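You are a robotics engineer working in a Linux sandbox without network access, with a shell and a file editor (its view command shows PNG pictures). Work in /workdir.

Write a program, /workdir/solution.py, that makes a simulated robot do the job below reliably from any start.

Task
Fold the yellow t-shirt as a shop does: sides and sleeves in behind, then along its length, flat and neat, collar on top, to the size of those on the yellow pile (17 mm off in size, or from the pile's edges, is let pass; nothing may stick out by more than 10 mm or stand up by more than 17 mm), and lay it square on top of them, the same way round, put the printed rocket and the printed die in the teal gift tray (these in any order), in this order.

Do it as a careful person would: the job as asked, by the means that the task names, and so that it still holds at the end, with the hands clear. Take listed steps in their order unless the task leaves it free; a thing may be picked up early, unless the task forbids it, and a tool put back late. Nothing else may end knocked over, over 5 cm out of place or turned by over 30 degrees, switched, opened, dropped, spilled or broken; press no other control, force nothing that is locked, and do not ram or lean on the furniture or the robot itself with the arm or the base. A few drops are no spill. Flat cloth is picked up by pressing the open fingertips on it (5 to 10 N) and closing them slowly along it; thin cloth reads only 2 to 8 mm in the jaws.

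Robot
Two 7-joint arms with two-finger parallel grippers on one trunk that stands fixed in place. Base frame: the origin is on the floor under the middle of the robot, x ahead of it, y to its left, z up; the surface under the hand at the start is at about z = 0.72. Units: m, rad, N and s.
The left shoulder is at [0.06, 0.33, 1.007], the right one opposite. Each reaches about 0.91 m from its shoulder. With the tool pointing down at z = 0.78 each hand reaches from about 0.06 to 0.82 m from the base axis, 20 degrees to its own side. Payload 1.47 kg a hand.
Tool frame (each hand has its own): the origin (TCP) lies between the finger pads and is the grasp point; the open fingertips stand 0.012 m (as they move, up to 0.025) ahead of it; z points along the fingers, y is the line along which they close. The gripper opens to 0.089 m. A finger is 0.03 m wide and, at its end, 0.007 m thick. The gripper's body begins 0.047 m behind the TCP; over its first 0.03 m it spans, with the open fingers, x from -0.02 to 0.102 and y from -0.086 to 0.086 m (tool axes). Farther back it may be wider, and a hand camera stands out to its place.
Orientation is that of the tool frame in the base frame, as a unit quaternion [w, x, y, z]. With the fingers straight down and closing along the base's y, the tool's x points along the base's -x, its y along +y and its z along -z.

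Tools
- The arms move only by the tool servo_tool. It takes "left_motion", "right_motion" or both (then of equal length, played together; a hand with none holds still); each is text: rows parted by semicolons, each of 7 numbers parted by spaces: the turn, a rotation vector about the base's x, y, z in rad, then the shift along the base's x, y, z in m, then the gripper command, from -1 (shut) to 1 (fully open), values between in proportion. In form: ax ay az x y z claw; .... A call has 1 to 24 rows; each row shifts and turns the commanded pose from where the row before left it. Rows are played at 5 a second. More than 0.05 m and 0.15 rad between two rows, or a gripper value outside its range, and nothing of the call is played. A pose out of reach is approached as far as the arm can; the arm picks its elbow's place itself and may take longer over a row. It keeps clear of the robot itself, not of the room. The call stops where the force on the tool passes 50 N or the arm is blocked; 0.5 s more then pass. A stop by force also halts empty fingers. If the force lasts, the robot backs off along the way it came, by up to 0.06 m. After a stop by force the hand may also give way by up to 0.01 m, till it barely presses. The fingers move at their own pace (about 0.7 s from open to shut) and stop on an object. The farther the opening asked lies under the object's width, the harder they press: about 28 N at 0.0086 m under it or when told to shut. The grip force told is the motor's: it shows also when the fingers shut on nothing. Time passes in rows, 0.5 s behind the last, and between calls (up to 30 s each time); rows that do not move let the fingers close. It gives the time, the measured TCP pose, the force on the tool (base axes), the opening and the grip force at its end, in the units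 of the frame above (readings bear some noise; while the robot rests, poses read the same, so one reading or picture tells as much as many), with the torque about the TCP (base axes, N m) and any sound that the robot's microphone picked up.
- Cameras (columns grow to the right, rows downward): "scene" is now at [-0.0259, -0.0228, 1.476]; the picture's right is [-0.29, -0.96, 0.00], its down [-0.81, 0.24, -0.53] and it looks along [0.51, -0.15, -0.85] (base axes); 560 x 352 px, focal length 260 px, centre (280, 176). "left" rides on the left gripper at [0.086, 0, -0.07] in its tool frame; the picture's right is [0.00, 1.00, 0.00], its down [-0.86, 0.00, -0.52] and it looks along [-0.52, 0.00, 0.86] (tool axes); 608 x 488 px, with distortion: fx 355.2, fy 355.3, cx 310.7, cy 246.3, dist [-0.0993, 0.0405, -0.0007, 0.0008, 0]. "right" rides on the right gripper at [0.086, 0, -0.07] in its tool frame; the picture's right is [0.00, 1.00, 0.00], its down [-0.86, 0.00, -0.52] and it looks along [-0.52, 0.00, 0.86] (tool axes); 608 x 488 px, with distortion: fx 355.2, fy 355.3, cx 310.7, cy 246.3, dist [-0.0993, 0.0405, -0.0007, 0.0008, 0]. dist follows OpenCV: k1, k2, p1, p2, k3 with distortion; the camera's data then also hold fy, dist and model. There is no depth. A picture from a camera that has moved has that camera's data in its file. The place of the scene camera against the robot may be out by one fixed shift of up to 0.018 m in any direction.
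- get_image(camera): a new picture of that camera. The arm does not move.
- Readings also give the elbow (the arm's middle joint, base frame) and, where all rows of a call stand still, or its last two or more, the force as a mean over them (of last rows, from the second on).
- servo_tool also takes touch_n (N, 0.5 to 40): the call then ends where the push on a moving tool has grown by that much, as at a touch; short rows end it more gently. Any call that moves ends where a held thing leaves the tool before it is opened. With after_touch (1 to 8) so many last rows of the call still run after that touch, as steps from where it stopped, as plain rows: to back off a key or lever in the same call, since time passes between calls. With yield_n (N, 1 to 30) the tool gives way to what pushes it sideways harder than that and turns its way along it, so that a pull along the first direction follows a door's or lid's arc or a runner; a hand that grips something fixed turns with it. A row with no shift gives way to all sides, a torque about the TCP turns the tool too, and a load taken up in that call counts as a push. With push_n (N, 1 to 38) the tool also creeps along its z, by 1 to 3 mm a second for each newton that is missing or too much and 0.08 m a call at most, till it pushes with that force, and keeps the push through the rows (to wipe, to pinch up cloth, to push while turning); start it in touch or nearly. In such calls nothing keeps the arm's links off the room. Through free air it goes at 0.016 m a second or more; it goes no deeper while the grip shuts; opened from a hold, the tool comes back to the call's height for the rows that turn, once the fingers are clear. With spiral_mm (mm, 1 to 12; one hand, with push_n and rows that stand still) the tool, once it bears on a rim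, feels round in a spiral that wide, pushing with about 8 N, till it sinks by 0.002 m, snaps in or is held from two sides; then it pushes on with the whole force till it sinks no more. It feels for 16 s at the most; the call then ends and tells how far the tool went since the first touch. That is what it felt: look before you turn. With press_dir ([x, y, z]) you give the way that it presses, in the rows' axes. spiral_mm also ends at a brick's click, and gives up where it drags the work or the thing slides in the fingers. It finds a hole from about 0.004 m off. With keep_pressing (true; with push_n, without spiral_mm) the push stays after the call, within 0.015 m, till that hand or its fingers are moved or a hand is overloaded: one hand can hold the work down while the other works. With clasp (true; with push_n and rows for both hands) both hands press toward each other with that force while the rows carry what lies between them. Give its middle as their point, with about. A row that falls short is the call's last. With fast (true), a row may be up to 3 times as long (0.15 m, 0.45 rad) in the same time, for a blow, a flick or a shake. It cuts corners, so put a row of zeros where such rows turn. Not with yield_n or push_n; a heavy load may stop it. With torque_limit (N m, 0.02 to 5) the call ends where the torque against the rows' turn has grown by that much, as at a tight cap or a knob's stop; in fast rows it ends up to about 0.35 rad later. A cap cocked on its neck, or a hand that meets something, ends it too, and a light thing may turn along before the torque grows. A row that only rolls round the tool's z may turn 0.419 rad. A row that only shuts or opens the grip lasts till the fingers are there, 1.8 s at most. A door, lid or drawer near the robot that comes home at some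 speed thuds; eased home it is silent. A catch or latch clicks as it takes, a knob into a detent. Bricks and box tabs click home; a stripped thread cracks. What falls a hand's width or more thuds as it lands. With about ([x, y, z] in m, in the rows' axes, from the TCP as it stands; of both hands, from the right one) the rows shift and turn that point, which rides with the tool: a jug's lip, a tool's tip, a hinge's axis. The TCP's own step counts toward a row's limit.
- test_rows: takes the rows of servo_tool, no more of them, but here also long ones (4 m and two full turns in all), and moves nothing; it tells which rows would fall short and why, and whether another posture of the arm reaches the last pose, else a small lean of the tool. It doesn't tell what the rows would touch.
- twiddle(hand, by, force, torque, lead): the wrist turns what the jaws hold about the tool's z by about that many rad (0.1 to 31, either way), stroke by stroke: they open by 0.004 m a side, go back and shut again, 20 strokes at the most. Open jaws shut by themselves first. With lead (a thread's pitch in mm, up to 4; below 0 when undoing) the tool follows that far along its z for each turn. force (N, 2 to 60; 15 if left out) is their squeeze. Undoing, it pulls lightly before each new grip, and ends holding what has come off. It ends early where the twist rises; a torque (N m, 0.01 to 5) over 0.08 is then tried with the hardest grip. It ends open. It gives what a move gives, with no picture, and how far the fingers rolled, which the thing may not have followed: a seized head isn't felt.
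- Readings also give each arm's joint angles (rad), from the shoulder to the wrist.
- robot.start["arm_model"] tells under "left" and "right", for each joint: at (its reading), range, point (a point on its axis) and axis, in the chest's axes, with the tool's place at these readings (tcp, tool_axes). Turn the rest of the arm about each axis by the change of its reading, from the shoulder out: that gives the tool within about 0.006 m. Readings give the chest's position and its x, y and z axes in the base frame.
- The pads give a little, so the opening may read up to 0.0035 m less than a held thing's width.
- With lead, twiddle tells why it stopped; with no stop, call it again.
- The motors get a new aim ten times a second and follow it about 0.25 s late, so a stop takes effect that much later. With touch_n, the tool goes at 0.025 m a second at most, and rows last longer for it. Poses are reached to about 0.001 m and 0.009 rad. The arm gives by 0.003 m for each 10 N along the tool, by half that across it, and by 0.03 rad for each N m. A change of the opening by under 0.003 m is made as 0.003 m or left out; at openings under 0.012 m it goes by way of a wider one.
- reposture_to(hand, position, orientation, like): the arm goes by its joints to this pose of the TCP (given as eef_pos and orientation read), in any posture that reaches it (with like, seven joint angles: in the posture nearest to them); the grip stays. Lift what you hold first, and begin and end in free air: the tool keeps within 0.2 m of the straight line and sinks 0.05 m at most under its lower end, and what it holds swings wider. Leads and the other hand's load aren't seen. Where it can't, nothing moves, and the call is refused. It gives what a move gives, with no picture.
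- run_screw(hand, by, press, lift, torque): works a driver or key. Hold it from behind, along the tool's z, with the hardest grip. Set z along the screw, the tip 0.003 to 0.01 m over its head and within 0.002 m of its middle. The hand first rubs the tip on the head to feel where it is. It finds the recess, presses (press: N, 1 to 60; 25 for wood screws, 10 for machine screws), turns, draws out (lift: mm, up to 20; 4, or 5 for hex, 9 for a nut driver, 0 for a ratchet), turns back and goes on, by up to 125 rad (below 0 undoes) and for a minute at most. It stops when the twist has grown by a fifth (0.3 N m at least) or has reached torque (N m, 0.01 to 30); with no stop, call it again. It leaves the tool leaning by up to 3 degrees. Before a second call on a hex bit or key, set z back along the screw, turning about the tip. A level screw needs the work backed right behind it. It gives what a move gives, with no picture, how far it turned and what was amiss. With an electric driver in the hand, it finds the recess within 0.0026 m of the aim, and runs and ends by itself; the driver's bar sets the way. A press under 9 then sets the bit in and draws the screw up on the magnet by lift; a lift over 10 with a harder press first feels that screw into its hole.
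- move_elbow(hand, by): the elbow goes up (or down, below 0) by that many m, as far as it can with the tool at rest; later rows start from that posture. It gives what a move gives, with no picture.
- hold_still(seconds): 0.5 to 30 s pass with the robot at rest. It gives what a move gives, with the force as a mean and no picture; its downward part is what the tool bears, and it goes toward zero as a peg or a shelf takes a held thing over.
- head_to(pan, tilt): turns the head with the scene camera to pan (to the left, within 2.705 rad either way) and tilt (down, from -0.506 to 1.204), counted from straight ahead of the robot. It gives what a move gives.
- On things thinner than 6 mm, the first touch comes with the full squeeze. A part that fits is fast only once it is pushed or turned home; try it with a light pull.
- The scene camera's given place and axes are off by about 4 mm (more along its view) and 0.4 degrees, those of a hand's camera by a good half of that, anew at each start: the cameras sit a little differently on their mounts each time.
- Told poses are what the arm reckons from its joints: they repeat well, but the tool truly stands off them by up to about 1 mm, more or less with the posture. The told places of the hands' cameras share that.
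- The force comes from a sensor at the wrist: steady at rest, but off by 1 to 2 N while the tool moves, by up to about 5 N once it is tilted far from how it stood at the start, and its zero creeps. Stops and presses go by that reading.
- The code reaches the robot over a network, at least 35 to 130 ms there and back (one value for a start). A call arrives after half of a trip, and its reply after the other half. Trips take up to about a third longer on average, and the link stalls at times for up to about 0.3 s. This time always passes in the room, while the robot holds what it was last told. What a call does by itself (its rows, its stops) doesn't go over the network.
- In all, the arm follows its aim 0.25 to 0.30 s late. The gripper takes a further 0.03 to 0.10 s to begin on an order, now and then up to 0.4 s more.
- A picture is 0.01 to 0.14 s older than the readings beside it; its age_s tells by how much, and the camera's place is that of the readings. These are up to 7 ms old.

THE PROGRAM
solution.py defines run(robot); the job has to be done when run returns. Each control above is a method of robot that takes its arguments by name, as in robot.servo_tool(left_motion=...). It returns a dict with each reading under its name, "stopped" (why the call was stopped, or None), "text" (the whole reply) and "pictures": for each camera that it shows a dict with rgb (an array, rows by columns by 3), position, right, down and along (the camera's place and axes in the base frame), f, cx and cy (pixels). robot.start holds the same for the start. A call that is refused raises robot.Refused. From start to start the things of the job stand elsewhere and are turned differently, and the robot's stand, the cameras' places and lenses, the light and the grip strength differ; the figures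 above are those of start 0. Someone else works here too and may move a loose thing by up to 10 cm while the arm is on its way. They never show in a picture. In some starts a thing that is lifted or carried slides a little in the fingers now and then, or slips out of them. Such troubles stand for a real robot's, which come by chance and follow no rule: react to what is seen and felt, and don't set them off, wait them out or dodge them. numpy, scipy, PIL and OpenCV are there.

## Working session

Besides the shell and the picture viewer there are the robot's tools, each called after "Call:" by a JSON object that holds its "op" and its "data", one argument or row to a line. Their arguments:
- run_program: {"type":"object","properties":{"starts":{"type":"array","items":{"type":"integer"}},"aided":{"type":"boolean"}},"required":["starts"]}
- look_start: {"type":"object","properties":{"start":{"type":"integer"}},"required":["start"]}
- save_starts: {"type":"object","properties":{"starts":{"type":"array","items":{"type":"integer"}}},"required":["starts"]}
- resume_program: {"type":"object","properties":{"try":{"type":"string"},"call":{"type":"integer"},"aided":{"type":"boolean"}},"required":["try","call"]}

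Start 0 reads:
t: 0.0
left_eef_pos: [0.4428, 0.1355, 1.0062]
left_orientation: [0.0, -0.001, 1.0, 0.0]
left_contact_force: [0.0, 0.0, 0.0]
left_torque: [0.0, 0.0, 0.0]
left_opening: 0.0888
left_grasp_force: 0.0
left_joint angles: [0.702, -0.161, -0.216, 2.098, -0.037, 1.201, -2.639]
left_elbow: [0.07, 0.336, 1.3042]
right_eef_pos: [0.4344, -0.1593, 1.0668]
right_orientation: [0.0, 0.0, 1.0, -0.001]
right_contact_force: [0.0, 0.0, 0.0]
right_torque: [0.0, 0.0, 0.0]
right_opening: 0.0888
right_grasp_force: 0.0
right_joint angles: [1.491, -0.396, -0.876, 1.986, -0.307, 1.426, -2.442]
right_elbow: [0.094, -0.4151, 1.29]
chest position: [-0.0, -0.0001, 1.0072]
chest axes: [[1.0, 0.0004, 0.0], [-0.0004, 1.0, 0.0], [0.0, 0.0, 1.0]]
head pan, tilt: [-0.291, 1.007]
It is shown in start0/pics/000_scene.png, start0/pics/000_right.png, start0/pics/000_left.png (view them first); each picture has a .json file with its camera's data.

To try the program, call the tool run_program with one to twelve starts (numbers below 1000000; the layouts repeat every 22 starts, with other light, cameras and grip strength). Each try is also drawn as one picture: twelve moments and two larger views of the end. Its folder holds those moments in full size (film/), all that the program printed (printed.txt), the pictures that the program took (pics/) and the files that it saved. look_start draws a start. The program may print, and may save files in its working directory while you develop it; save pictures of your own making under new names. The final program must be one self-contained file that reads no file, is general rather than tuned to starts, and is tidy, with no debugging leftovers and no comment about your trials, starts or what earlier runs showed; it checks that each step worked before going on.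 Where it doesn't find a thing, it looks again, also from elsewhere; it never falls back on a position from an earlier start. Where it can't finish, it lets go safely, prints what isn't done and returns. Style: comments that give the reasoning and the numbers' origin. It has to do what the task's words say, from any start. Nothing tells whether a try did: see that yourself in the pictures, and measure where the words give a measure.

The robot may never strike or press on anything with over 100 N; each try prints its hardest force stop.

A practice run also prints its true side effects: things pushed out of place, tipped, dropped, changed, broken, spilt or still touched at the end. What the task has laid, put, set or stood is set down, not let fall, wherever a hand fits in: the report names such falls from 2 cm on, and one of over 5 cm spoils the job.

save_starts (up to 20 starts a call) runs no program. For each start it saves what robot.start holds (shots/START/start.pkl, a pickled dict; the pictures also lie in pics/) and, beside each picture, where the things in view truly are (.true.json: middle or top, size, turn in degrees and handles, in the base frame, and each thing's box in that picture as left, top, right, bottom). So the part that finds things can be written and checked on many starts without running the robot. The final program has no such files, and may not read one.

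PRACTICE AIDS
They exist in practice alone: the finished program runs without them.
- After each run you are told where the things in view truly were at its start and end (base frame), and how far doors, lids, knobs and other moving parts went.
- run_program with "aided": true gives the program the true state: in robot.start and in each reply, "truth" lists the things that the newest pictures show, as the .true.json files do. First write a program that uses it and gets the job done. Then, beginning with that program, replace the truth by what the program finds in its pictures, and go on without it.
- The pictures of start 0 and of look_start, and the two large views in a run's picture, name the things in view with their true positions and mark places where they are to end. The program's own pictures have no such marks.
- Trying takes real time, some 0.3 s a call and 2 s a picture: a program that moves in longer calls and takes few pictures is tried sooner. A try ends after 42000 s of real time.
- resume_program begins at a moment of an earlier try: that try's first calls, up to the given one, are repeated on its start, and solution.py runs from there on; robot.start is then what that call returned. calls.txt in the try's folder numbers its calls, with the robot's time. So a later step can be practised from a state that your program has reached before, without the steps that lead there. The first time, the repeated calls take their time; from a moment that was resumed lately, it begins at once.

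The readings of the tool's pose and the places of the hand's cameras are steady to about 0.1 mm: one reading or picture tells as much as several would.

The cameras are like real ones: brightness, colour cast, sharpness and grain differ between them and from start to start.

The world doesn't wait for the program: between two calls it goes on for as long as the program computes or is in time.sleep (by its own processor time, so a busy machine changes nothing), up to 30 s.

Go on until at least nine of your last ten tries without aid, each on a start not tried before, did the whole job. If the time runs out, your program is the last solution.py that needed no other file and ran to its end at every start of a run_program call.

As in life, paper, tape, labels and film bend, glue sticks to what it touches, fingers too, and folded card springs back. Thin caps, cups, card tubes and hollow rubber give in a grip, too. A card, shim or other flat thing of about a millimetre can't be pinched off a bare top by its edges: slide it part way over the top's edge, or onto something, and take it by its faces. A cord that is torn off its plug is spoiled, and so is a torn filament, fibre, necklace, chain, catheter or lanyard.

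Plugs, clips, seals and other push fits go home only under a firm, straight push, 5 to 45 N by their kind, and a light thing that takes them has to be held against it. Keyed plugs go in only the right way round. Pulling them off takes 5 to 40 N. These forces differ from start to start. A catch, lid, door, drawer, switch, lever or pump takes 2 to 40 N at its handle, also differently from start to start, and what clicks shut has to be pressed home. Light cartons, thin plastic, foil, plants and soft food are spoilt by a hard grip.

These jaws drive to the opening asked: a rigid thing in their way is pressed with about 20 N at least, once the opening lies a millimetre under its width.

```bash
cd /workdir; ls -laR . | head -50; cat start0/pics/*.json; nproc; free -g; python3 -c "import sys, numpy, scipy, cv2, PIL; print(sys.version, numpy.__version__, scipy.__version__, cv2.__version__)"
```

```text
.:
total 16
drwxr-xr-x  4 agent agent 4096 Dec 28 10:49 .
drwxr-xr-x 22 root  root  4096 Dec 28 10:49 ..
drwxr-xr-x  2 agent agent 4096 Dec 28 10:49 pics
drwxr-xr-x  3 agent agent 4096 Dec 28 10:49 start0

./pics:
total 8
drwxr-xr-x 2 agent agent 4096 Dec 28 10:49 .
drwxr-xr-x 4 agent agent 4096 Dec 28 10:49 ..

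./start0:
total 12
drwxr-xr-x 3 agent agent 4096 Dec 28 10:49 .
drwxr-xr-x 4 agent agent 4096 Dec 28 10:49 ..
drwxr-xr-x 2 agent agent 4096 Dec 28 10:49 pics

./start0/pics:
total 920
drwxr-xr-x 2 agent agent   4096 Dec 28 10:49 .
drwxr-xr-x 3 agent agent   4096 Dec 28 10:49 ..
-rw-r--r-- 1 agent agent    272 Jan  1  1970 000_left.json
-rw-r--r-- 1 agent agent 293928 Jan  1  1970 000_left.png
-rw-r--r-- 1 agent agent    276 Jan  1  1970 000_right.json
-rw-r--r-- 1 agent agent 372450 Jan  1  1970 000_right.png
-rw-r--r-- 1 agent agent    198 Jan  1  1970 000_scene.json
-rw-r--r-- 1 agent agent 251992 Jan  1  1970 000_scene.png
{"position": [0.358, 0.1351, 1.077], "right": [-0.0036, 1.0, -0.0011], "down": [0.8563, 0.0036, 0.5164], "along": [0.5164, 0.0009, -0.8563], "f": 355.2, "cx": 310.7, "cy": 246.3, "fy": 355.3, "dist": [-0.0993, 0.0405, -0.0007, 0.0008, 0], "model": "radial", "age_s": 0.04}{"position": [0.3478, -0.159, 1.1357], "right": [-0.0012, 1.0, -0.0025], "down": [0.8561, 0.0024, 0.5168], "along": [0.5168, -0.0014, -0.8561], "f": 355.2, "cx": 310.7, "cy": 246.3, "fy": 355.3, "dist": [-0.0993, 0.0405, -0.0007, 0.0008, 0], "model": "radial", "age_s": 0.042}{"position": [-0.0259, -0.0228, 1.476], "right": [-0.2868, -0.958, 0.0], "down": [-0.8101, 0.2425, -0.5337], "along": [0.5113, -0.1531, -0.8456], "f": 259.5, "cx": 280.0, "cy": 176.0, "age_s": 0.03}2
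               total        used        free      shared  buff/cache   available
Mem:               3           0           3           0           0           3
Swap:              0           0           0
3.13.15 (main, Aug  5 2026, 12:25:43) [GCC 15.3.0] 2.3.5 1.16.1 4.12.0
```

View /workdir/start0/pics/000_scene.png

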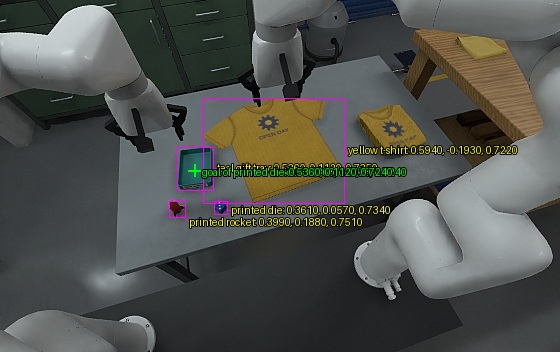

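View /workdir/start0/pics/000_left.png

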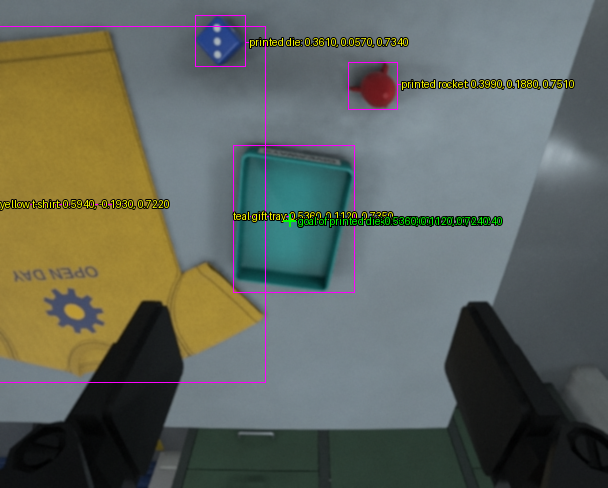

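View /workdir/start0/pics/000_right.png

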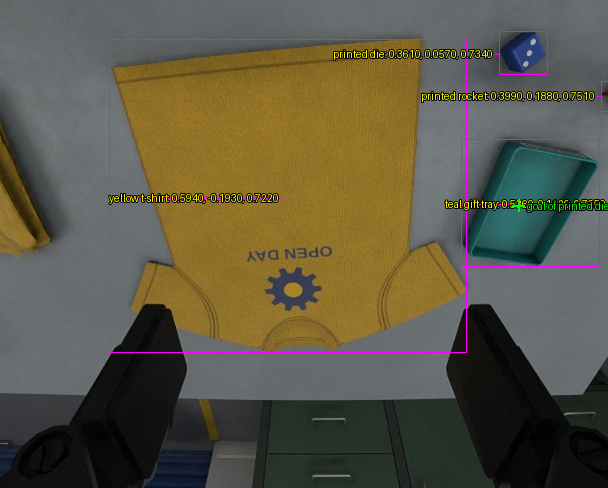

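Call:
{"op": "save_starts", "data": {
  "starts": [0,1,2,3,4,5,6,7,8,9,10,11]
}}

```text
shots/0: start.pkl, pics/000_scene.true.json, pics/000_right.true.json, pics/000_left.true.json
shots/1: start.pkl, pics/000_scene.true.json, pics/000_right.true.json, pics/000_left.true.json
shots/2: start.pkl, pics/000_scene.true.json, pics/000_right.true.json, pics/000_left.true.json
shots/3: start.pkl, pics/000_scene.true.json, pics/000_right.true.json, pics/000_left.true.json
shots/4: start.pkl, pics/000_scene.true.json, pics/000_right.true.json, pics/000_left.true.json
shots/5: start.pkl, pics/000_scene.true.json, pics/000_right.true.json, pics/000_left.true.json
shots/6: start.pkl, pics/000_scene.true.json, pics/000_right.true.json, pics/000_left.true.json
shots/7: start.pkl, pics/000_scene.true.json, pics/000_right.true.json, pics/000_left.true.json
shots/8: start.pkl, pics/000_scene.true.json, pics/000_right.true.json, pics/000_left.true.json
shots/9: start.pkl, pics/000_scene.true.json, pics/000_right.true.json, pics/000_left.true.json
shots/10: start.pkl, pics/000_scene.true.json, pics/000_right.true.json, pics/000_left.true.json
shots/11: start.pkl, pics/000_scene.true.json, pics/000_right.true.json, pics/000_left.true.json
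```

Call:
{"op": "look_start", "data": {
  "start": 1
}}

```text
t: 0.0
left_eef_pos: [0.4742, 0.2463, 0.9803]
left_orientation: [0.001, -0.001, 1.0, 0.0]
left_contact_force: [0.0, 0.0, 0.0]
left_torque: [0.0, 0.0, 0.0]
left_opening: 0.0887
left_grasp_force: 0.0
left_joint angles: [1.56, -0.52, -1.173, 2.154, -0.506, 1.246, -2.527]
left_elbow: [0.107, 0.4581, 1.2711]
right_eef_pos: [0.5973, -0.2045, 0.9598]
right_orientation: [0.0, -0.001, 1.0, 0.001]
right_contact_force: [0.0, 0.0, 0.0]
right_torque: [0.0, 0.0, 0.0]
right_opening: 0.0887
right_grasp_force: 0.1
right_joint angles: [-0.803, 0.817, 1.452, 1.655, -0.82, 1.428, -2.395]
right_elbow: [0.2488, -0.4509, 1.2029]
chest position: [0.0001, 0.0001, 1.0069]
chest axes: [[1.0, 0.0004, 0.0], [-0.0004, 1.0, 0.0], [0.0, 0.0, 1.0]]
head pan, tilt: [-0.328, 0.96]
pictures: runs/002_start1/pics/000_scene.png, runs/002_start1/pics/000_right.png, runs/002_start1/pics/000_left.png
```

Call:
{"op": "save_starts", "data": {
  "starts": [12,13,14,15,16,17,18,19,20,21]
}}

```text
shots/12: start.pkl, pics/000_scene.true.json, pics/000_right.true.json, pics/000_left.true.json
shots/13: start.pkl, pics/000_scene.true.json, pics/000_right.true.json, pics/000_left.true.json
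shots/14: start.pkl, pics/000_scene.true.json, pics/000_right.true.json, pics/000_left.true.json
shots/15: start.pkl, pics/000_scene.true.json, pics/000_right.true.json, pics/000_left.true.json
shots/16: start.pkl, pics/000_scene.true.json, pics/000_right.true.json, pics/000_left.true.json
shots/17: start.pkl, pics/000_scene.true.json, pics/000_right.true.json, pics/000_left.true.json
shots/18: start.pkl, pics/000_scene.true.json, pics/000_right.true.json, pics/000_left.true.json
shots/19: start.pkl, pics/000_scene.true.json, pics/000_right.true.json, pics/000_left.true.json
shots/20: start.pkl, pics/000_scene.true.json, pics/000_right.true.json, pics/000_left.true.json
shots/21: start.pkl, pics/000_scene.true.json, pics/000_right.true.json, pics/000_left.true.json
```

```bash
cd /workdir; ls -R shots/0 runs; cat shots/0/pics/*.true.json; python3 -c "
import pickle
d=pickle.load(open('shots/0/start.pkl','rb'))
for k,v in d.items():
    if k=='pictures':
        for c,p in v.items(): print(c,{a:(b if a!='rgb' else b.shape) for a,b in p.items()})
    else: print(k,':',v)
"
```

```text
runs:
002_start1

runs/002_start1:
pics

runs/002_start1/pics:
000_left.json
000_left.png
000_right.json
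000_right.png
000_scene.json
000_scene.png

shots/0:
pics
start.pkl

shots/0/pics:
000_left.json
000_left.png
000_left.true.json
000_right.json
000_right.png
000_right.true.json
000_scene.json
000_scene.png
000_scene.true.json
{"time_s": 0.0, "things": [{"name": "yellow t-shirt", "centre": [0.594, -0.193, 0.722], "corners": [[0.35, -0.046, 0.722], [0.377, -0.377, 0.722], [0.728, -0.436, 0.723], [0.689, 0.067, 0.723]], "top_z": 0.73, "own_corners": [[0.35, -0.046, 0.722], [0.377, -0.377, 0.722], [0.728, -0.436, 0.723], [0.689, 0.067, 0.723]], "lies_open": 1.0, "neck": [0.796, -0.177, 0.722], "box": [-2, 26, 265, 382]}, {"name": "printed rocket", "centre": [0.399, 0.188, 0.751], "size": [0.037, 0.041, 0.062], "yaw": -85.0, "tilt": 0, "foot_top_z": [0.72, 0.782], "box": [348, 62, 397, 109]}, {"name": "teal gift tray", "top": [0.536, 0.112, 0.724], "size": [0.1, 0.14], "yaw": -99.0}, {"name": "printed die", "centre": [0.361, 0.057, 0.734], "size": [0.028, 0.028, 0.028], "yaw": -140.0, "tilt": 0, "foot_top_z": [0.72, 0.748], "box": [195, 15, 245, 66]}, {"name": "teal gift tray", "centre": [0.536, 0.112, 0.735], "size": [0.11, 0.15, 0.03], "yaw": -99.0, "tilt": 0, "foot_top_z": [0.72, 0.75], "box": [233, 145, 354, 292]}]}{"time_s": 0.0, "things": [{"name": "yellow t-shirt", "centre": [0.594, -0.193, 0.722], "corners": [[0.35, -0.046, 0.722], [0.377, -0.377, 0.722], [0.728, -0.436, 0.723], [0.689, 0.067, 0.723]], "top_z": 0.73, "own_corners": [[0.35, -0.046, 0.722], [0.377, -0.377, 0.722], [0.728, -0.436, 0.723], [0.689, 0.067, 0.723]], "lies_open": 1.0, "neck": [0.796, -0.177, 0.722], "box": [109, 39, 466, 352]}, {"name": "printed rocket", "centre": [0.399, 0.188, 0.751], "size": [0.037, 0.041, 0.062], "yaw": -85.0, "tilt": 0, "foot_top_z": [0.72, 0.782], "box": [601, 81, 625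, 111]}, {"name": "teal gift tray", "top": [0.536, 0.112, 0.724], "size": [0.1, 0.14], "yaw": -99.0}, {"name": "printed die", "centre": [0.361, 0.057, 0.734], "size": [0.028, 0.028, 0.028], "yaw": -140.0, "tilt": 0, "foot_top_z": [0.72, 0.748], "box": [499, 31, 547, 74]}, {"name": "teal gift tray", "centre": [0.536, 0.112, 0.735], "size": [0.11, 0.15, 0.03], "yaw": -99.0, "tilt": 0, "foot_top_z": [0.72, 0.75], "box": [461, 139, 599, 266]}]}{"time_s": 0.0, "things": [{"name": "yellow t-shirt", "centre": [0.594, -0.193, 0.722], "corners": [[0.35, -0.046, 0.722], [0.377, -0.377, 0.722], [0.728, -0.436, 0.723], [0.689, 0.067, 0.723]], "top_z": 0.73, "own_corners": [[0.35, -0.046, 0.722], [0.377, -0.377, 0.722], [0.728, -0.436, 0.723], [0.689, 0.067, 0.723]], "lies_open": 1.0, "neck": [0.796, -0.177, 0.722], "box": [203, 98, 344, 203]}, {"name": "printed rocket", "centre": [0.399, 0.188, 0.751], "size": [0.037, 0.041, 0.062], "yaw": -85.0, "tilt": 0, "foot_top_z": [0.72, 0.782], "box": [169, 201, 185, 217]}, {"name": "teal gift tray", "top": [0.536, 0.112, 0.724], "size": [0.1, 0.14], "yaw": -99.0}, {"name": "printed die", "centre": [0.361, 0.057, 0.734], "size": [0.028, 0.028, 0.028], "yaw": -140.0, "tilt": 0, "foot_top_z": [0.72, 0.748], "box": [214, 201, 227, 214]}, {"name": "teal gift tray", "centre": [0.536, 0.112, 0.735], "size": [0.11, 0.15, 0.03], "yaw": -99.0, "tilt": 0, "foot_top_z": [0.72, 0.75], "box": [177, 147, 213, 190]}]}stopped : None
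text : t: 0.0
left_eef_pos: [0.4428, 0.1355, 1.0062]
left_orientation: [0.0, -0.001, 1.0, 0.0]
left_contact_force: [0.0, 0.0, 0.0]
left_torque: [0.0, 0.0, 0.0]
left_opening: 0.0888
left_grasp_force: 0.0
left_joint angles: [0.702, -0.161, -0.216, 2.098, -0.037, 1.201, -2.639]
left_elbow: [0.07, 0.336, 1.3042]
right_eef_pos: [0.4344, -0.1593, 1.0668]
right_orientation: [0.0, 0.0, 1.0, -0.001]
right_contact_force: [0.0, 0.0, 0.0]
right_torque: [0.0, 0.0, 0.0]
right_opening: 0.0888
right_grasp_force: 0.0
right_joint angles: [1.491, -0.396, -0.876, 1.986, -0.307, 1.426, -2.442]
right_elbow: [0.094, -0.4151, 1.29]
chest position: [-0.0, -0.0001, 1.0072]
chest axes: [[1.0, 0.0004, 0.0], [-0.0004, 1.0, 0.0], [0.0, 0.0, 1.0]]
head pan, tilt: [-0.291, 1.007]
t : 0.0
left_eef_pos : [0.4428, 0.1355, 1.0062]
left_orientation : [0.0, -0.001, 1.0, 0.0]
left_contact_force : [0.0, 0.0, 0.0]
left_torque : [0.0, 0.0, 0.0]
left_opening : 0.0888
left_grasp_force : 0.0
left_joint angles : [0.702, -0.161, -0.216, 2.098, -0.037, 1.201, -2.639]
left_elbow : [0.07, 0.336, 1.3042]
right_eef_pos : [0.4344, -0.1593, 1.0668]
right_orientation : [0.0, 0.0, 1.0, -0.001]
right_contact_force : [0.0, 0.0, 0.0]
right_torque : [0.0, 0.0, 0.0]
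right_opening : 0.0888
right_grasp_force : 0.0
right_joint angles : [1.491, -0.396, -0.876, 1.986, -0.307, 1.426, -2.442]
right_elbow : [0.094, -0.4151, 1.29]
chest position : [-0.0, -0.0001, 1.0072]
chest axes : [[1.0, 0.0004, 0.0], [-0.0004, 1.0, 0.0], [0.0, 0.0, 1.0]]
head pan, tilt : [-0.291, 1.007]
scene {'position': array([-0.0259, -0.0228,  1.476 ]), 'right': array([-0.2868, -0.958 ,  0.    ]), 'down': array([-0.8101,  0.2425, -0.5337]), 'along': array([ 0.5113, -0.1531, -0.8456]), 'f': 259.5, 'cx': 280.0, 'cy': 176.0, 'age_s': 0.03, 'rgb': (352, 560, 3)}
right {'position': array([ 0.3478, -0.159 ,  1.1357]), 'right': array([-0.0012,  1.    , -0.0025]), 'down': array([0.8561, 0.0024, 0.5168]), 'along': array([ 0.5168, -0.0014, -0.8561]), 'f': 355.2, 'cx': 310.7, 'cy': 246.3, 'fy': 355.3, 'dist': array([-0.0993,  0.0405, -0.0007,  0.0008,  0.    ]), 'model': 'radial', 'age_s': 0.042, 'rgb': (488, 608, 3)}
left {'position': array([0.358 , 0.1351, 1.077 ]), 'right': array([-0.0036,  1.    , -0.0011]), 'down': array([0.8563, 0.0036, 0.5164]), 'along': array([ 0.5164,  0.0009, -0.8563]), 'f': 355.2, 'cx': 310.7, 'cy': 246.3, 'fy': 355.3, 'dist': array([-0.0993,  0.0405, -0.0007,  0.0008,  0.    ]), 'model': 'radial', 'age_s': 0.04, 'rgb': (488, 608, 3)}
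arm_model : {'left': {'at': [0.70162, -0.16092, -0.2166, 2.09789, -0.03613, 1.20096, -2.63929], 'range': [[-3.05433, 3.05433], [-2.02458, 2.05949], [-3.05433, 3.05433], [-0.05236, 3.15905], [-3.05433, 3.05433], [-1.65806, 3.10669], [-3.05433, 3.05433]], 'point': [[0.06, 0.33, 0.0], [0.06, 0.33, 0.0], [0.0241, 0.3603, 0.2892], [0.0701, 0.3363, 0.2974], [0.3761, 0.1719, 0.2459], [0.3761, 0.1719, 0.2459], [0.4428, 0.1354, 0.1489]], 'axis': [[0.0, 0.0, -1.0], [0.6454, 0.7638, 0.0], [0.1224, -0.1034, -0.9871], [0.4683, 0.8829, -0.0344], [-0.8179, 0.4479, 0.3612], [0.48, 0.8772, -0.0007], [0.0002, 0.0007, 1.0]], 'slides': [False, False, False, False, False, False, False], 'tcp': [0.4427, 0.1353, -0.0009], 'tool_axes': [[-1.0, -0.0015, 0.0002], [-0.0015, 1.0, -0.0007], [-0.0002, -0.0007, -1.0]]}, 'right': {'at': [1.49034, -0.39706, -0.8765, 1.98549, -0.30665, 1.42593, -2.44137], 'range': [[-3.05433, 3.05433], [-2.02458, 2.05949], [-3.05433, 3.05433], [-0.05236, 3.15905], [-3.05433, 3.05433], [-1.65806, 3.10669], [-3.05433, 3.05433]], 'point': [[0.06, -0.33, 0.0], [0.06, -0.33, 0.0], [0.0509, -0.4429, 0.2702], [0.0936, -0.4153, 0.2832], [0.3761, -0.208, 0.3066], [0.3761, -0.208, 0.3066], [0.4343, -0.1593, 0.2096]], 'axis': [[0.0, 0.0, 1.0], [-0.9968, 0.0805, 0.0], [-0.0311, -0.3854, 0.9222], [-0.5808, 0.7579, 0.2972], [0.7571, 0.637, -0.1451], [-0.644, 0.765, -0.0016], [0.0004, -0.0018, -1.0]], 'slides': [False, False, False, False, False, False, False], 'tcp': [0.4343, -0.1595, 0.0598], 'tool_axes': [[-1.0, 0.0004, -0.0004], [0.0004, 1.0, -0.0018], [0.0004, -0.0018, -1.0]]}}
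```

```bash
cd /workdir; mkdir -p tmp; cat > tmp/mont.py <<'E'
import pickle, numpy as np, cv2, json
ims=[]
for s in range(22):
    d=pickle.load(open(f'shots/{s}/start.pkl','rb'))
    im=d['pictures']['scene']['rgb'][:,:,::-1].copy()
    cv2.putText(im,str(s),(5,25),0,0.8,(255,255,255),2)
    ims.append(im)
    t=json.load(open(f'shots/{s}/pics/000_scene.true.json'))
    print(s, d['head pan, tilt'], d['left_eef_pos'], d['right_eef_pos'])
    for th in t['things']:
        print('    ',{k:v for k,v in th.items() if k not in('box','own_corners')})
for k in range(0,22,9):
    g=ims[k:k+9]
    while len(g)<9: g.append(np.zeros_like(ims[0]))
    cv2.imwrite(f'tmp/m{k}.png',np.vstack([np.hstack(g[i*3:i*3+3]) for i in range(3)]))
E
python3 tmp/mont.py
```

```text
0 [-0.291, 1.007] [0.4428, 0.1355, 1.0062] [0.4344, -0.1593, 1.0668]
     {'name': 'yellow t-shirt', 'centre': [0.594, -0.193, 0.722], 'corners': [[0.35, -0.046, 0.722], [0.377, -0.377, 0.722], [0.728, -0.436, 0.723], [0.689, 0.067, 0.723]], 'top_z': 0.73, 'lies_open': 1.0, 'neck': [0.796, -0.177, 0.722]}
     {'name': 'printed rocket', 'centre': [0.399, 0.188, 0.751], 'size': [0.037, 0.041, 0.062], 'yaw': -85.0, 'tilt': 0, 'foot_top_z': [0.72, 0.782]}
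     {'name': 'teal gift tray', 'top': [0.536, 0.112, 0.724], 'size': [0.1, 0.14], 'yaw': -99.0}
     {'name': 'printed die', 'centre': [0.361, 0.057, 0.734], 'size': [0.028, 0.028, 0.028], 'yaw': -140.0, 'tilt': 0, 'foot_top_z': [0.72, 0.748]}
     {'name': 'teal gift tray', 'centre': [0.536, 0.112, 0.735], 'size': [0.11, 0.15, 0.03], 'yaw': -99.0, 'tilt': 0, 'foot_top_z': [0.72, 0.75]}
1 [-0.328, 0.96] [0.4742, 0.2463, 0.9803] [0.5973, -0.2045, 0.9598]
     {'name': 'yellow t-shirt', 'centre': [0.563, -0.206, 0.722], 'corners': [[0.33, -0.041, 0.722], [0.333, -0.374, 0.722], [0.68, -0.457, 0.723], [0.676, 0.047, 0.723]], 'top_z': 0.729, 'lies_open': 1.0, 'neck': [0.766, -0.204, 0.722]}
     {'name': 'printed rocket', 'centre': [0.331, 0.102, 0.751], 'size': [0.037, 0.041, 0.062], 'yaw': -175.0, 'tilt': 0, 'foot_top_z': [0.72, 0.782]}
     {'name': 'teal gift tray', 'top': [0.494, 0.213, 0.724], 'size': [0.1, 0.14], 'yaw': -99.0}
     {'name': 'printed die', 'centre': [0.455, 0.04, 0.734], 'size': [0.028, 0.028, 0.028], 'yaw': -179.0, 'tilt': 0, 'foot_top_z': [0.72, 0.748]}
     {'name': 'teal gift tray', 'centre': [0.494, 0.213, 0.735], 'size': [0.11, 0.15, 0.03], 'yaw': -99.0, 'tilt': 0, 'foot_top_z': [0.72, 0.75]}
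2 [0.103, 0.969] [0.4507, 0.1059, 1.0439] [0.5143, -0.4006, 1.0053]
     {'name': 'yellow t-shirt', 'centre': [0.59, 0.104, 0.722], 'corners': [[0.821, -0.063, 0.722], [0.822, 0.27, 0.722], [0.476, 0.356, 0.723], [0.475, -0.148, 0.723]], 'top_z': 0.729, 'lies_open': 1.0, 'neck': [0.387, 0.104, 0.722]}
     {'name': 'printed rocket', 'centre': [0.675, -0.381, 0.751], 'size': [0.037, 0.041, 0.062], 'yaw': -133.0, 'tilt': 0, 'foot_top_z': [0.72, 0.782]}
     {'name': 'teal gift tray', 'top': [0.494, -0.249, 0.724], 'size': [0.1, 0.14], 'yaw': 72.0}
     {'name': 'printed die', 'centre': [0.7, -0.171, 0.734], 'size': [0.028, 0.028, 0.028], 'yaw': 22.0, 'tilt': 0, 'foot_top_z': [0.72, 0.748]}
     {'name': 'teal gift tray', 'centre': [0.494, -0.249, 0.735], 'size': [0.11, 0.15, 0.03], 'yaw': 72.0, 'tilt': 0, 'foot_top_z': [0.72, 0.75]}
3 [0.183, 0.981] [0.5367, 0.2057, 0.9825] [0.3897, -0.2493, 1.0563]
     {'name': 'yellow t-shirt', 'centre': [0.54, 0.139, 0.722], 'corners': [[0.77, -0.03, 0.722], [0.773, 0.303, 0.722], [0.428, 0.392, 0.723], [0.422, -0.112, 0.723]], 'top_z': 0.728, 'lies_open': 1.0, 'neck': [0.337, 0.141, 0.722]}
     {'name': 'printed rocket', 'centre': [0.793, -0.246, 0.751], 'size': [0.037, 0.041, 0.062], 'yaw': 92.0, 'tilt': 0, 'foot_top_z': [0.72, 0.782]}
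     {'name': 'teal gift tray', 'top': [0.579, -0.3, 0.724], 'size': [0.1, 0.14], 'yaw': -163.0}
     {'name': 'printed die', 'centre': [0.727, -0.092, 0.734], 'size': [0.028, 0.028, 0.028], 'yaw': -22.0, 'tilt': 0, 'foot_top_z': [0.72, 0.748]}
     {'name': 'teal gift tray', 'centre': [0.579, -0.3, 0.735], 'size': [0.11, 0.15, 0.03], 'yaw': -163.0, 'tilt': 0, 'foot_top_z': [0.72, 0.75]}
4 [0.215, 0.932] [0.3741, 0.2721, 1.0673] [0.4364, -0.1542, 1.0437]
     {'name': 'yellow t-shirt', 'centre': [0.607, 0.274, 0.722], 'corners': [[0.848, 0.121, 0.722], [0.828, 0.454, 0.722], [0.477, 0.518, 0.723], [0.508, 0.015, 0.723]], 'top_z': 0.729, 'lies_open': 1.0, 'neck': [0.404, 0.261, 0.722]}
     {'name': 'printed rocket', 'centre': [0.648, -0.04, 0.751], 'size': [0.037, 0.041, 0.062], 'yaw': 0.0, 'tilt': 0, 'foot_top_z': [0.72, 0.782]}
     {'name': 'teal gift tray', 'top': [0.53, -0.119, 0.724], 'size': [0.1, 0.14], 'yaw': 11.0}
     {'name': 'printed die', 'centre': [0.669, 0.046, 0.734], 'size': [0.028, 0.028, 0.028], 'yaw': -153.0, 'tilt': 0, 'foot_top_z': [0.72, 0.748]}
     {'name': 'teal gift tray', 'centre': [0.53, -0.119, 0.735], 'size': [0.11, 0.15, 0.03], 'yaw': 11.0, 'tilt': 0, 'foot_top_z': [0.72, 0.75]}
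5 [-0.279, 1.038] [0.4299, 0.1709, 1.0088] [0.4364, -0.1546, 1.0092]
     {'name': 'yellow t-shirt', 'centre': [0.537, -0.181, 0.722], 'corners': [[0.291, -0.037, 0.722], [0.322, -0.369, 0.722], [0.675, -0.422, 0.723], [0.627, 0.081, 0.723]], 'top_z': 0.728, 'lies_open': 1.0, 'neck': [0.739, -0.162, 0.722]}
     {'name': 'printed rocket', 'centre': [0.473, 0.209, 0.751], 'size': [0.037, 0.041, 0.062], 'yaw': -41.0, 'tilt': 0, 'foot_top_z': [0.72, 0.782]}
     {'name': 'teal gift tray', 'top': [0.662, 0.137, 0.724], 'size': [0.1, 0.14], 'yaw': -101.0}
     {'name': 'printed die', 'centre': [0.307, 0.114, 0.734], 'size': [0.028, 0.028, 0.028], 'yaw': 125.0, 'tilt': 0, 'foot_top_z': [0.72, 0.748]}
     {'name': 'teal gift tray', 'centre': [0.662, 0.137, 0.735], 'size': [0.11, 0.15, 0.03], 'yaw': -101.0, 'tilt': 0, 'foot_top_z': [0.72, 0.75]}
6 [0.229, 0.951] [0.4807, 0.2327, 1.0101] [0.341, -0.6151, 1.0312]
     {'name': 'yellow t-shirt', 'centre': [0.623, 0.179, 0.722], 'corners': [[0.866, 0.031, 0.722], [0.841, 0.363, 0.722], [0.49, 0.422, 0.723], [0.528, -0.081, 0.723]], 'top_z': 0.728, 'lies_open': 1.0, 'neck': [0.421, 0.164, 0.722]}
     {'name': 'printed rocket', 'centre': [0.764, -0.256, 0.751], 'size': [0.037, 0.041, 0.062], 'yaw': 96.0, 'tilt': 0, 'foot_top_z': [0.72, 0.782]}
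     {'name': 'teal gift tray', 'top': [0.617, -0.214, 0.724], 'size': [0.1, 0.14], 'yaw': 92.0}
     {'name': 'printed die', 'centre': [0.634, -0.071, 0.734], 'size': [0.028, 0.028, 0.028], 'yaw': 148.0, 'tilt': 0, 'foot_top_z': [0.72, 0.748]}
7 [-0.215, 0.965] [0.4155, 0.2029, 1.0463] [0.4292, -0.1735, 1.0044]
     {'name': 'yellow t-shirt', 'centre': [0.626, -0.239, 0.722], 'corners': [[0.389, -0.397, 0.722], [0.731, -0.495, 0.723], [0.75, 0.009, 0.723], [0.401, -0.064, 0.722]], 'top_z': 0.728, 'lies_open': 1.0, 'neck': [0.829, -0.247, 0.722]}
     {'name': 'printed rocket', 'centre': [0.43, 0.232, 0.751], 'size': [0.037, 0.041, 0.062], 'yaw': -167.0, 'tilt': 0, 'foot_top_z': [0.72, 0.782]}
     {'name': 'teal gift tray', 'top': [0.566, 0.166, 0.724], 'size': [0.1, 0.14], 'yaw': -90.0}
     {'name': 'printed die', 'centre': [0.397, 0.003, 0.734], 'size': [0.028, 0.028, 0.028], 'yaw': 22.0, 'tilt': 0, 'foot_top_z': [0.72, 0.748]}
     {'name': 'teal gift tray', 'centre': [0.566, 0.166, 0.735], 'size': [0.11, 0.15, 0.03], 'yaw': -90.0, 'tilt': 0, 'foot_top_z': [0.72, 0.75]}
8 [-0.255, 1.023] [0.4058, 0.2225, 1.0599] [0.4298, -0.1712, 1.0593]
     {'name': 'yellow t-shirt', 'centre': [0.53, -0.197, 0.722], 'corners': [[0.296, -0.034, 0.722], [0.302, -0.367, 0.722], [0.649, -0.447, 0.723], [0.64, 0.058, 0.723]], 'top_z': 0.728, 'lies_open': 1.0, 'neck': [0.733, -0.193, 0.722]}
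     {'name': 'printed rocket', 'centre': [0.318, 0.176, 0.751], 'size': [0.037, 0.041, 0.062], 'yaw': -70.0, 'tilt': 0, 'foot_top_z': [0.72, 0.782]}
     {'name': 'teal gift tray', 'top': [0.574, 0.207, 0.724], 'size': [0.1, 0.14], 'yaw': -32.0}
     {'name': 'printed die', 'centre': [0.459, 0.081, 0.734], 'size': [0.028, 0.028, 0.028], 'yaw': -177.0, 'tilt': 0, 'foot_top_z': [0.72, 0.748]}
     {'name': 'teal gift tray', 'centre': [0.574, 0.207, 0.735], 'size': [0.11, 0.15, 0.03], 'yaw': -32.0, 'tilt': 0, 'foot_top_z': [0.72, 0.75]}
9 [0.295, 0.951] [0.3905, 0.2486, 1.0684] [0.4391, -0.146, 1.0109]
     {'name': 'yellow t-shirt', 'centre': [0.574, 0.241, 0.722], 'corners': [[0.815, 0.394, 0.722], [0.474, 0.5, 0.723], [0.445, -0.004, 0.723], [0.795, 0.062, 0.722]], 'top_z': 0.729, 'lies_open': 1.0, 'neck': [0.371, 0.253, 0.722]}
     {'name': 'printed rocket', 'centre': [0.618, 0.003, 0.751], 'size': [0.037, 0.041, 0.062], 'yaw': -72.0, 'tilt': 0, 'foot_top_z': [0.72, 0.782]}
     {'name': 'teal gift tray', 'top': [0.504, -0.152, 0.724], 'size': [0.1, 0.14], 'yaw': 108.0}
     {'name': 'printed die', 'centre': [0.676, -0.121, 0.734], 'size': [0.028, 0.028, 0.028], 'yaw': -53.0, 'tilt': 0, 'foot_top_z': [0.72, 0.748]}
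     {'name': 'teal gift tray', 'centre': [0.504, -0.152, 0.735], 'size': [0.11, 0.15, 0.03], 'yaw': 108.0, 'tilt': 0, 'foot_top_z': [0.72, 0.75]}
10 [0.344, 0.942] [0.4069, 0.2204, 1.0463] [0.4784, -0.6322, 0.9655]
     {'name': 'yellow t-shirt', 'centre': [0.593, 0.288, 0.722], 'corners': [[0.831, 0.13, 0.722], [0.818, 0.463, 0.722], [0.468, 0.535, 0.723], [0.488, 0.031, 0.723]], 'top_z': 0.728, 'lies_open': 1.0, 'neck': [0.39, 0.28, 0.722]}
     {'name': 'printed rocket', 'centre': [0.735, -0.144, 0.751], 'size': [0.037, 0.041, 0.062], 'yaw': 174.0, 'tilt': 0, 'foot_top_z': [0.72, 0.782]}
     {'name': 'teal gift tray', 'top': [0.571, -0.075, 0.724], 'size': [0.1, 0.14], 'yaw': 79.0}
     {'name': 'printed die', 'centre': [0.716, 0.028, 0.734], 'size': [0.028, 0.028, 0.028], 'yaw': -107.0, 'tilt': 0, 'foot_top_z': [0.72, 0.748]}
11 [-0.236, 1.011] [0.5464, 0.2175, 0.9867] [0.4033, -0.2273, 1.0458]
     {'name': 'yellow t-shirt', 'centre': [0.546, -0.2, 0.722], 'corners': [[0.315, -0.033, 0.722], [0.315, -0.366, 0.722], [0.661, -0.452, 0.723], [0.661, 0.053, 0.723]], 'top_z': 0.728, 'lies_open': 1.0, 'neck': [0.749, -0.2, 0.722]}
     {'name': 'printed rocket', 'centre': [0.312, 0.064, 0.751], 'size': [0.037, 0.041, 0.062], 'yaw': -137.0, 'tilt': 0, 'foot_top_z': [0.72, 0.782]}
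     {'name': 'teal gift tray', 'top': [0.603, 0.189, 0.724], 'size': [0.1, 0.14], 'yaw': -111.0}
     {'name': 'printed die', 'centre': [0.424, 0.038, 0.734], 'size': [0.028, 0.028, 0.028], 'yaw': 105.0, 'tilt': 0, 'foot_top_z': [0.72, 0.748]}
     {'name': 'teal gift tray', 'centre': [0.603, 0.189, 0.735], 'size': [0.11, 0.15, 0.03], 'yaw': -111.0, 'tilt': 0, 'foot_top_z': [0.72, 0.75]}
12 [-0.276, 1.037] [0.4742, 0.2456, 0.9874] [0.4264, -0.1803, 1.0405]
     {'name': 'yellow t-shirt', 'centre': [0.56, -0.203, 0.722], 'corners': [[0.328, -0.038, 0.722], [0.33, -0.37, 0.722], [0.676, -0.454, 0.723], [0.673, 0.05, 0.723]], 'top_z': 0.728, 'lies_open': 1.0, 'neck': [0.763, -0.202, 0.722]}
     {'name': 'printed rocket', 'centre': [0.335, 0.222, 0.751], 'size': [0.037, 0.041, 0.062], 'yaw': -73.0, 'tilt': 0, 'foot_top_z': [0.72, 0.782]}
     {'name': 'teal gift tray', 'top': [0.562, 0.192, 0.724], 'size': [0.1, 0.14], 'yaw': -11.0}
     {'name': 'printed die', 'centre': [0.322, 0.041, 0.734], 'size': [0.028, 0.028, 0.028], 'yaw': -133.0, 'tilt': 0, 'foot_top_z': [0.72, 0.748]}
     {'name': 'teal gift tray', 'centre': [0.562, 0.192, 0.735], 'size': [0.11, 0.15, 0.03], 'yaw': -11.0, 'tilt': 0, 'foot_top_z': [0.72, 0.75]}
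13 [-0.072, 0.967] [0.4181, 0.1975, 1.0683] [0.4112, -0.2117, 1.0503]
     {'name': 'yellow t-shirt', 'centre': [0.529, -0.202, 0.722], 'corners': [[0.299, -0.033, 0.722], [0.296, -0.366, 0.722], [0.642, -0.455, 0.723], [0.646, 0.05, 0.723]], 'top_z': 0.728, 'lies_open': 1.0, 'neck': [0.732, -0.204, 0.722]}
     {'name': 'printed rocket', 'centre': [0.312, 0.079, 0.751], 'size': [0.037, 0.041, 0.062], 'yaw': -13.0, 'tilt': 0, 'foot_top_z': [0.72, 0.782]}
     {'name': 'teal gift tray', 'top': [0.597, 0.21, 0.724], 'size': [0.1, 0.14], 'yaw': -115.0}
     {'name': 'printed die', 'centre': [0.392, 0.127, 0.734], 'size': [0.028, 0.028, 0.028], 'yaw': -139.0, 'tilt': 0, 'foot_top_z': [0.72, 0.748]}
     {'name': 'teal gift tray', 'centre': [0.597, 0.21, 0.735], 'size': [0.11, 0.15, 0.03], 'yaw': -115.0, 'tilt': 0, 'foot_top_z': [0.72, 0.75]}
14 [-0.311, 1.028] [0.4256, 0.1816, 1.0383] [0.4334, -0.1634, 1.0614]
     {'name': 'yellow t-shirt', 'centre': [0.464, -0.149, 0.722], 'corners': [[0.233, 0.018, 0.722], [0.232, -0.315, 0.722], [0.578, -0.401, 0.723], [0.58, 0.103, 0.723]], 'top_z': 0.728, 'lies_open': 1.0, 'neck': [0.667, -0.149, 0.722]}
     {'name': 'printed rocket', 'centre': [0.407, 0.195, 0.751], 'size': [0.037, 0.041, 0.062], 'yaw': -94.0, 'tilt': 0, 'foot_top_z': [0.72, 0.782]}
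     {'name': 'teal gift tray', 'top': [0.554, 0.191, 0.724], 'size': [0.1, 0.14], 'yaw': -96.0}
     {'name': 'printed die', 'centre': [0.303, 0.084, 0.734], 'size': [0.028, 0.028, 0.028], 'yaw': 93.0, 'tilt': 0, 'foot_top_z': [0.72, 0.748]}
     {'name': 'teal gift tray', 'centre': [0.554, 0.191, 0.735], 'size': [0.11, 0.15, 0.03], 'yaw': -96.0, 'tilt': 0, 'foot_top_z': [0.72, 0.75]}
15 [-0.157, 0.965] [0.4971, 0.1949, 0.992] [0.4215, -0.1914, 1.0492]
     {'name': 'yellow t-shirt', 'centre': [0.561, -0.203, 0.722], 'corners': [[0.328, -0.038, 0.722], [0.331, -0.371, 0.722], [0.678, -0.454, 0.723], [0.674, 0.05, 0.723]], 'top_z': 0.728, 'lies_open': 1.0, 'neck': [0.764, -0.201, 0.722]}
     {'name': 'printed rocket', 'centre': [0.349, 0.229, 0.751], 'size': [0.037, 0.041, 0.062], 'yaw': -115.0, 'tilt': 0, 'foot_top_z': [0.72, 0.782]}
     {'name': 'teal gift tray', 'top': [0.654, 0.193, 0.724], 'size': [0.1, 0.14], 'yaw': -121.0}
     {'name': 'printed die', 'centre': [0.375, 0.08, 0.734], 'size': [0.028, 0.028, 0.028], 'yaw': 12.0, 'tilt': 0, 'foot_top_z': [0.72, 0.748]}
     {'name': 'teal gift tray', 'centre': [0.654, 0.193, 0.735], 'size': [0.11, 0.15, 0.03], 'yaw': -121.0, 'tilt': 0, 'foot_top_z': [0.72, 0.75]}
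16 [0.068, 0.887] [0.4415, 0.1398, 0.9947] [0.5221, -0.3223, 1.0023]
     {'name': 'yellow t-shirt', 'centre': [0.679, 0.131, 0.722], 'corners': [[0.914, -0.031, 0.722], [0.907, 0.302, 0.722], [0.559, 0.381, 0.723], [0.569, -0.124, 0.723]], 'top_z': 0.728, 'lies_open': 1.0, 'neck': [0.476, 0.127, 0.722]}
     {'name': 'printed rocket', 'centre': [0.711, -0.183, 0.751], 'size': [0.037, 0.041, 0.062], 'yaw': 158.0, 'tilt': 0, 'foot_top_z': [0.72, 0.782]}
     {'name': 'teal gift tray', 'top': [0.588, -0.238, 0.724], 'size': [0.1, 0.14], 'yaw': 94.0}
     {'name': 'printed die', 'centre': [0.744, -0.108, 0.734], 'size': [0.028, 0.028, 0.028], 'yaw': -54.0, 'tilt': 0, 'foot_top_z': [0.72, 0.748]}
     {'name': 'teal gift tray', 'centre': [0.588, -0.238, 0.735], 'size': [0.11, 0.15, 0.03], 'yaw': 94.0, 'tilt': 0, 'foot_top_z': [0.72, 0.75]}
17 [0.401, 0.983] [0.4041, 0.226, 1.0679] [0.4429, -0.1339, 1.0275]
     {'name': 'yellow t-shirt', 'centre': [0.628, 0.298, 0.722], 'corners': [[0.869, 0.146, 0.722], [0.849, 0.478, 0.722], [0.498, 0.542, 0.723], [0.529, 0.039, 0.723]], 'top_z': 0.729, 'lies_open': 1.0, 'neck': [0.425, 0.285, 0.722]}
     {'name': 'printed rocket', 'centre': [0.67, -0.054, 0.751], 'size': [0.037, 0.041, 0.062], 'yaw': -35.0, 'tilt': 0, 'foot_top_z': [0.72, 0.782]}
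     {'name': 'teal gift tray', 'top': [0.445, -0.041, 0.724], 'size': [0.1, 0.14], 'yaw': 78.0}
     {'name': 'printed die', 'centre': [0.714, 0.015, 0.734], 'size': [0.028, 0.028, 0.028], 'yaw': 31.0, 'tilt': 0, 'foot_top_z': [0.72, 0.748]}
     {'name': 'teal gift tray', 'centre': [0.445, -0.041, 0.735], 'size': [0.11, 0.15, 0.03], 'yaw': 78.0, 'tilt': 0, 'foot_top_z': [0.72, 0.75]}
18 [-0.312, 1.075] [0.4853, 0.2222, 0.9806] [0.4415, -0.1396, 1.0158]
     {'name': 'yellow t-shirt', 'centre': [0.496, -0.15, 0.722], 'corners': [[0.265, 0.017, 0.722], [0.265, -0.316, 0.722], [0.611, -0.402, 0.723], [0.611, 0.103, 0.723]], 'top_z': 0.728, 'lies_open': 1.0, 'neck': [0.699, -0.15, 0.722]}
     {'name': 'printed rocket', 'centre': [0.262, 0.197, 0.751], 'size': [0.037, 0.041, 0.062], 'yaw': 175.0, 'tilt': 0, 'foot_top_z': [0.72, 0.782]}
     {'name': 'teal gift tray', 'top': [0.453, 0.156, 0.724], 'size': [0.1, 0.14], 'yaw': -103.0}
     {'name': 'printed die', 'centre': [0.341, 0.052, 0.734], 'size': [0.028, 0.028, 0.028], 'yaw': -80.0, 'tilt': 0, 'foot_top_z': [0.72, 0.748]}
     {'name': 'teal gift tray', 'centre': [0.453, 0.156, 0.735], 'size': [0.11, 0.15, 0.03], 'yaw': -103.0, 'tilt': 0, 'foot_top_z': [0.72, 0.75]}
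19 [-0.12, 0.956] [0.4368, 0.1531, 1.0099] [0.4092, -0.2161, 1.0661]
     {'name': 'yellow t-shirt', 'centre': [0.55, -0.247, 0.722], 'corners': [[0.319, -0.08, 0.722], [0.318, -0.413, 0.722], [0.665, -0.499, 0.723], [0.665, 0.005, 0.723]], 'top_z': 0.729, 'lies_open': 1.0, 'neck': [0.753, -0.247, 0.722]}
     {'name': 'printed rocket', 'centre': [0.404, 0.224, 0.751], 'size': [0.037, 0.041, 0.062], 'yaw': -169.0, 'tilt': 0, 'foot_top_z': [0.72, 0.782]}
     {'name': 'teal gift tray', 'top': [0.703, 0.107, 0.724], 'size': [0.1, 0.14], 'yaw': -124.0}
     {'name': 'printed die', 'centre': [0.571, 0.123, 0.734], 'size': [0.028, 0.028, 0.028], 'yaw': 48.0, 'tilt': 0, 'foot_top_z': [0.72, 0.748]}
     {'name': 'teal gift tray', 'centre': [0.703, 0.107, 0.735], 'size': [0.11, 0.15, 0.03], 'yaw': -124.0, 'tilt': 0, 'foot_top_z': [0.72, 0.75]}
20 [0.124, 0.941] [0.4344, 0.1591, 1.041] [0.3138, -0.6396, 0.9753]
     {'name': 'yellow t-shirt', 'centre': [0.628, 0.146, 0.722], 'corners': [[0.865, 0.304, 0.722], [0.522, 0.402, 0.723], [0.504, -0.102, 0.723], [0.853, -0.028, 0.722]], 'top_z': 0.728, 'lies_open': 1.0, 'neck': [0.425, 0.153, 0.722]}
     {'name': 'printed rocket', 'centre': [0.699, -0.322, 0.751], 'size': [0.037, 0.041, 0.062], 'yaw': -139.0, 'tilt': 0, 'foot_top_z': [0.72, 0.782]}
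     {'name': 'teal gift tray', 'top': [0.502, -0.225, 0.724], 'size': [0.1, 0.14], 'yaw': 81.0}
     {'name': 'printed die', 'centre': [0.756, -0.187, 0.734], 'size': [0.028, 0.028, 0.028], 'yaw': -45.0, 'tilt': 0, 'foot_top_z': [0.72, 0.748]}
21 [-0.253, 1.023] [0.431, 0.1705, 1.066] [0.4251, -0.1828, 1.0248]
     {'name': 'yellow t-shirt', 'centre': [0.524, -0.201, 0.722], 'corners': [[0.288, -0.04, 0.722], [0.297, -0.373, 0.722], [0.646, -0.45, 0.723], [0.632, 0.055, 0.723]], 'top_z': 0.729, 'lies_open': 1.0, 'neck': [0.727, -0.195, 0.722]}
     {'name': 'printed rocket', 'centre': [0.327, 0.175, 0.751], 'size': [0.037, 0.041, 0.062], 'yaw': 106.0, 'tilt': 0, 'foot_top_z': [0.72, 0.782]}
     {'name': 'teal gift tray', 'top': [0.596, 0.189, 0.724], 'size': [0.1, 0.14], 'yaw': -62.0}
     {'name': 'printed die', 'centre': [0.319, 0.023, 0.734], 'size': [0.028, 0.028, 0.028], 'yaw': 162.0, 'tilt': 0, 'foot_top_z': [0.72, 0.748]}
     {'name': 'teal gift tray', 'centre': [0.596, 0.189, 0.735], 'size': [0.11, 0.15, 0.03], 'yaw': -62.0, 'tilt': 0, 'foot_top_z': [0.72, 0.75]}
```

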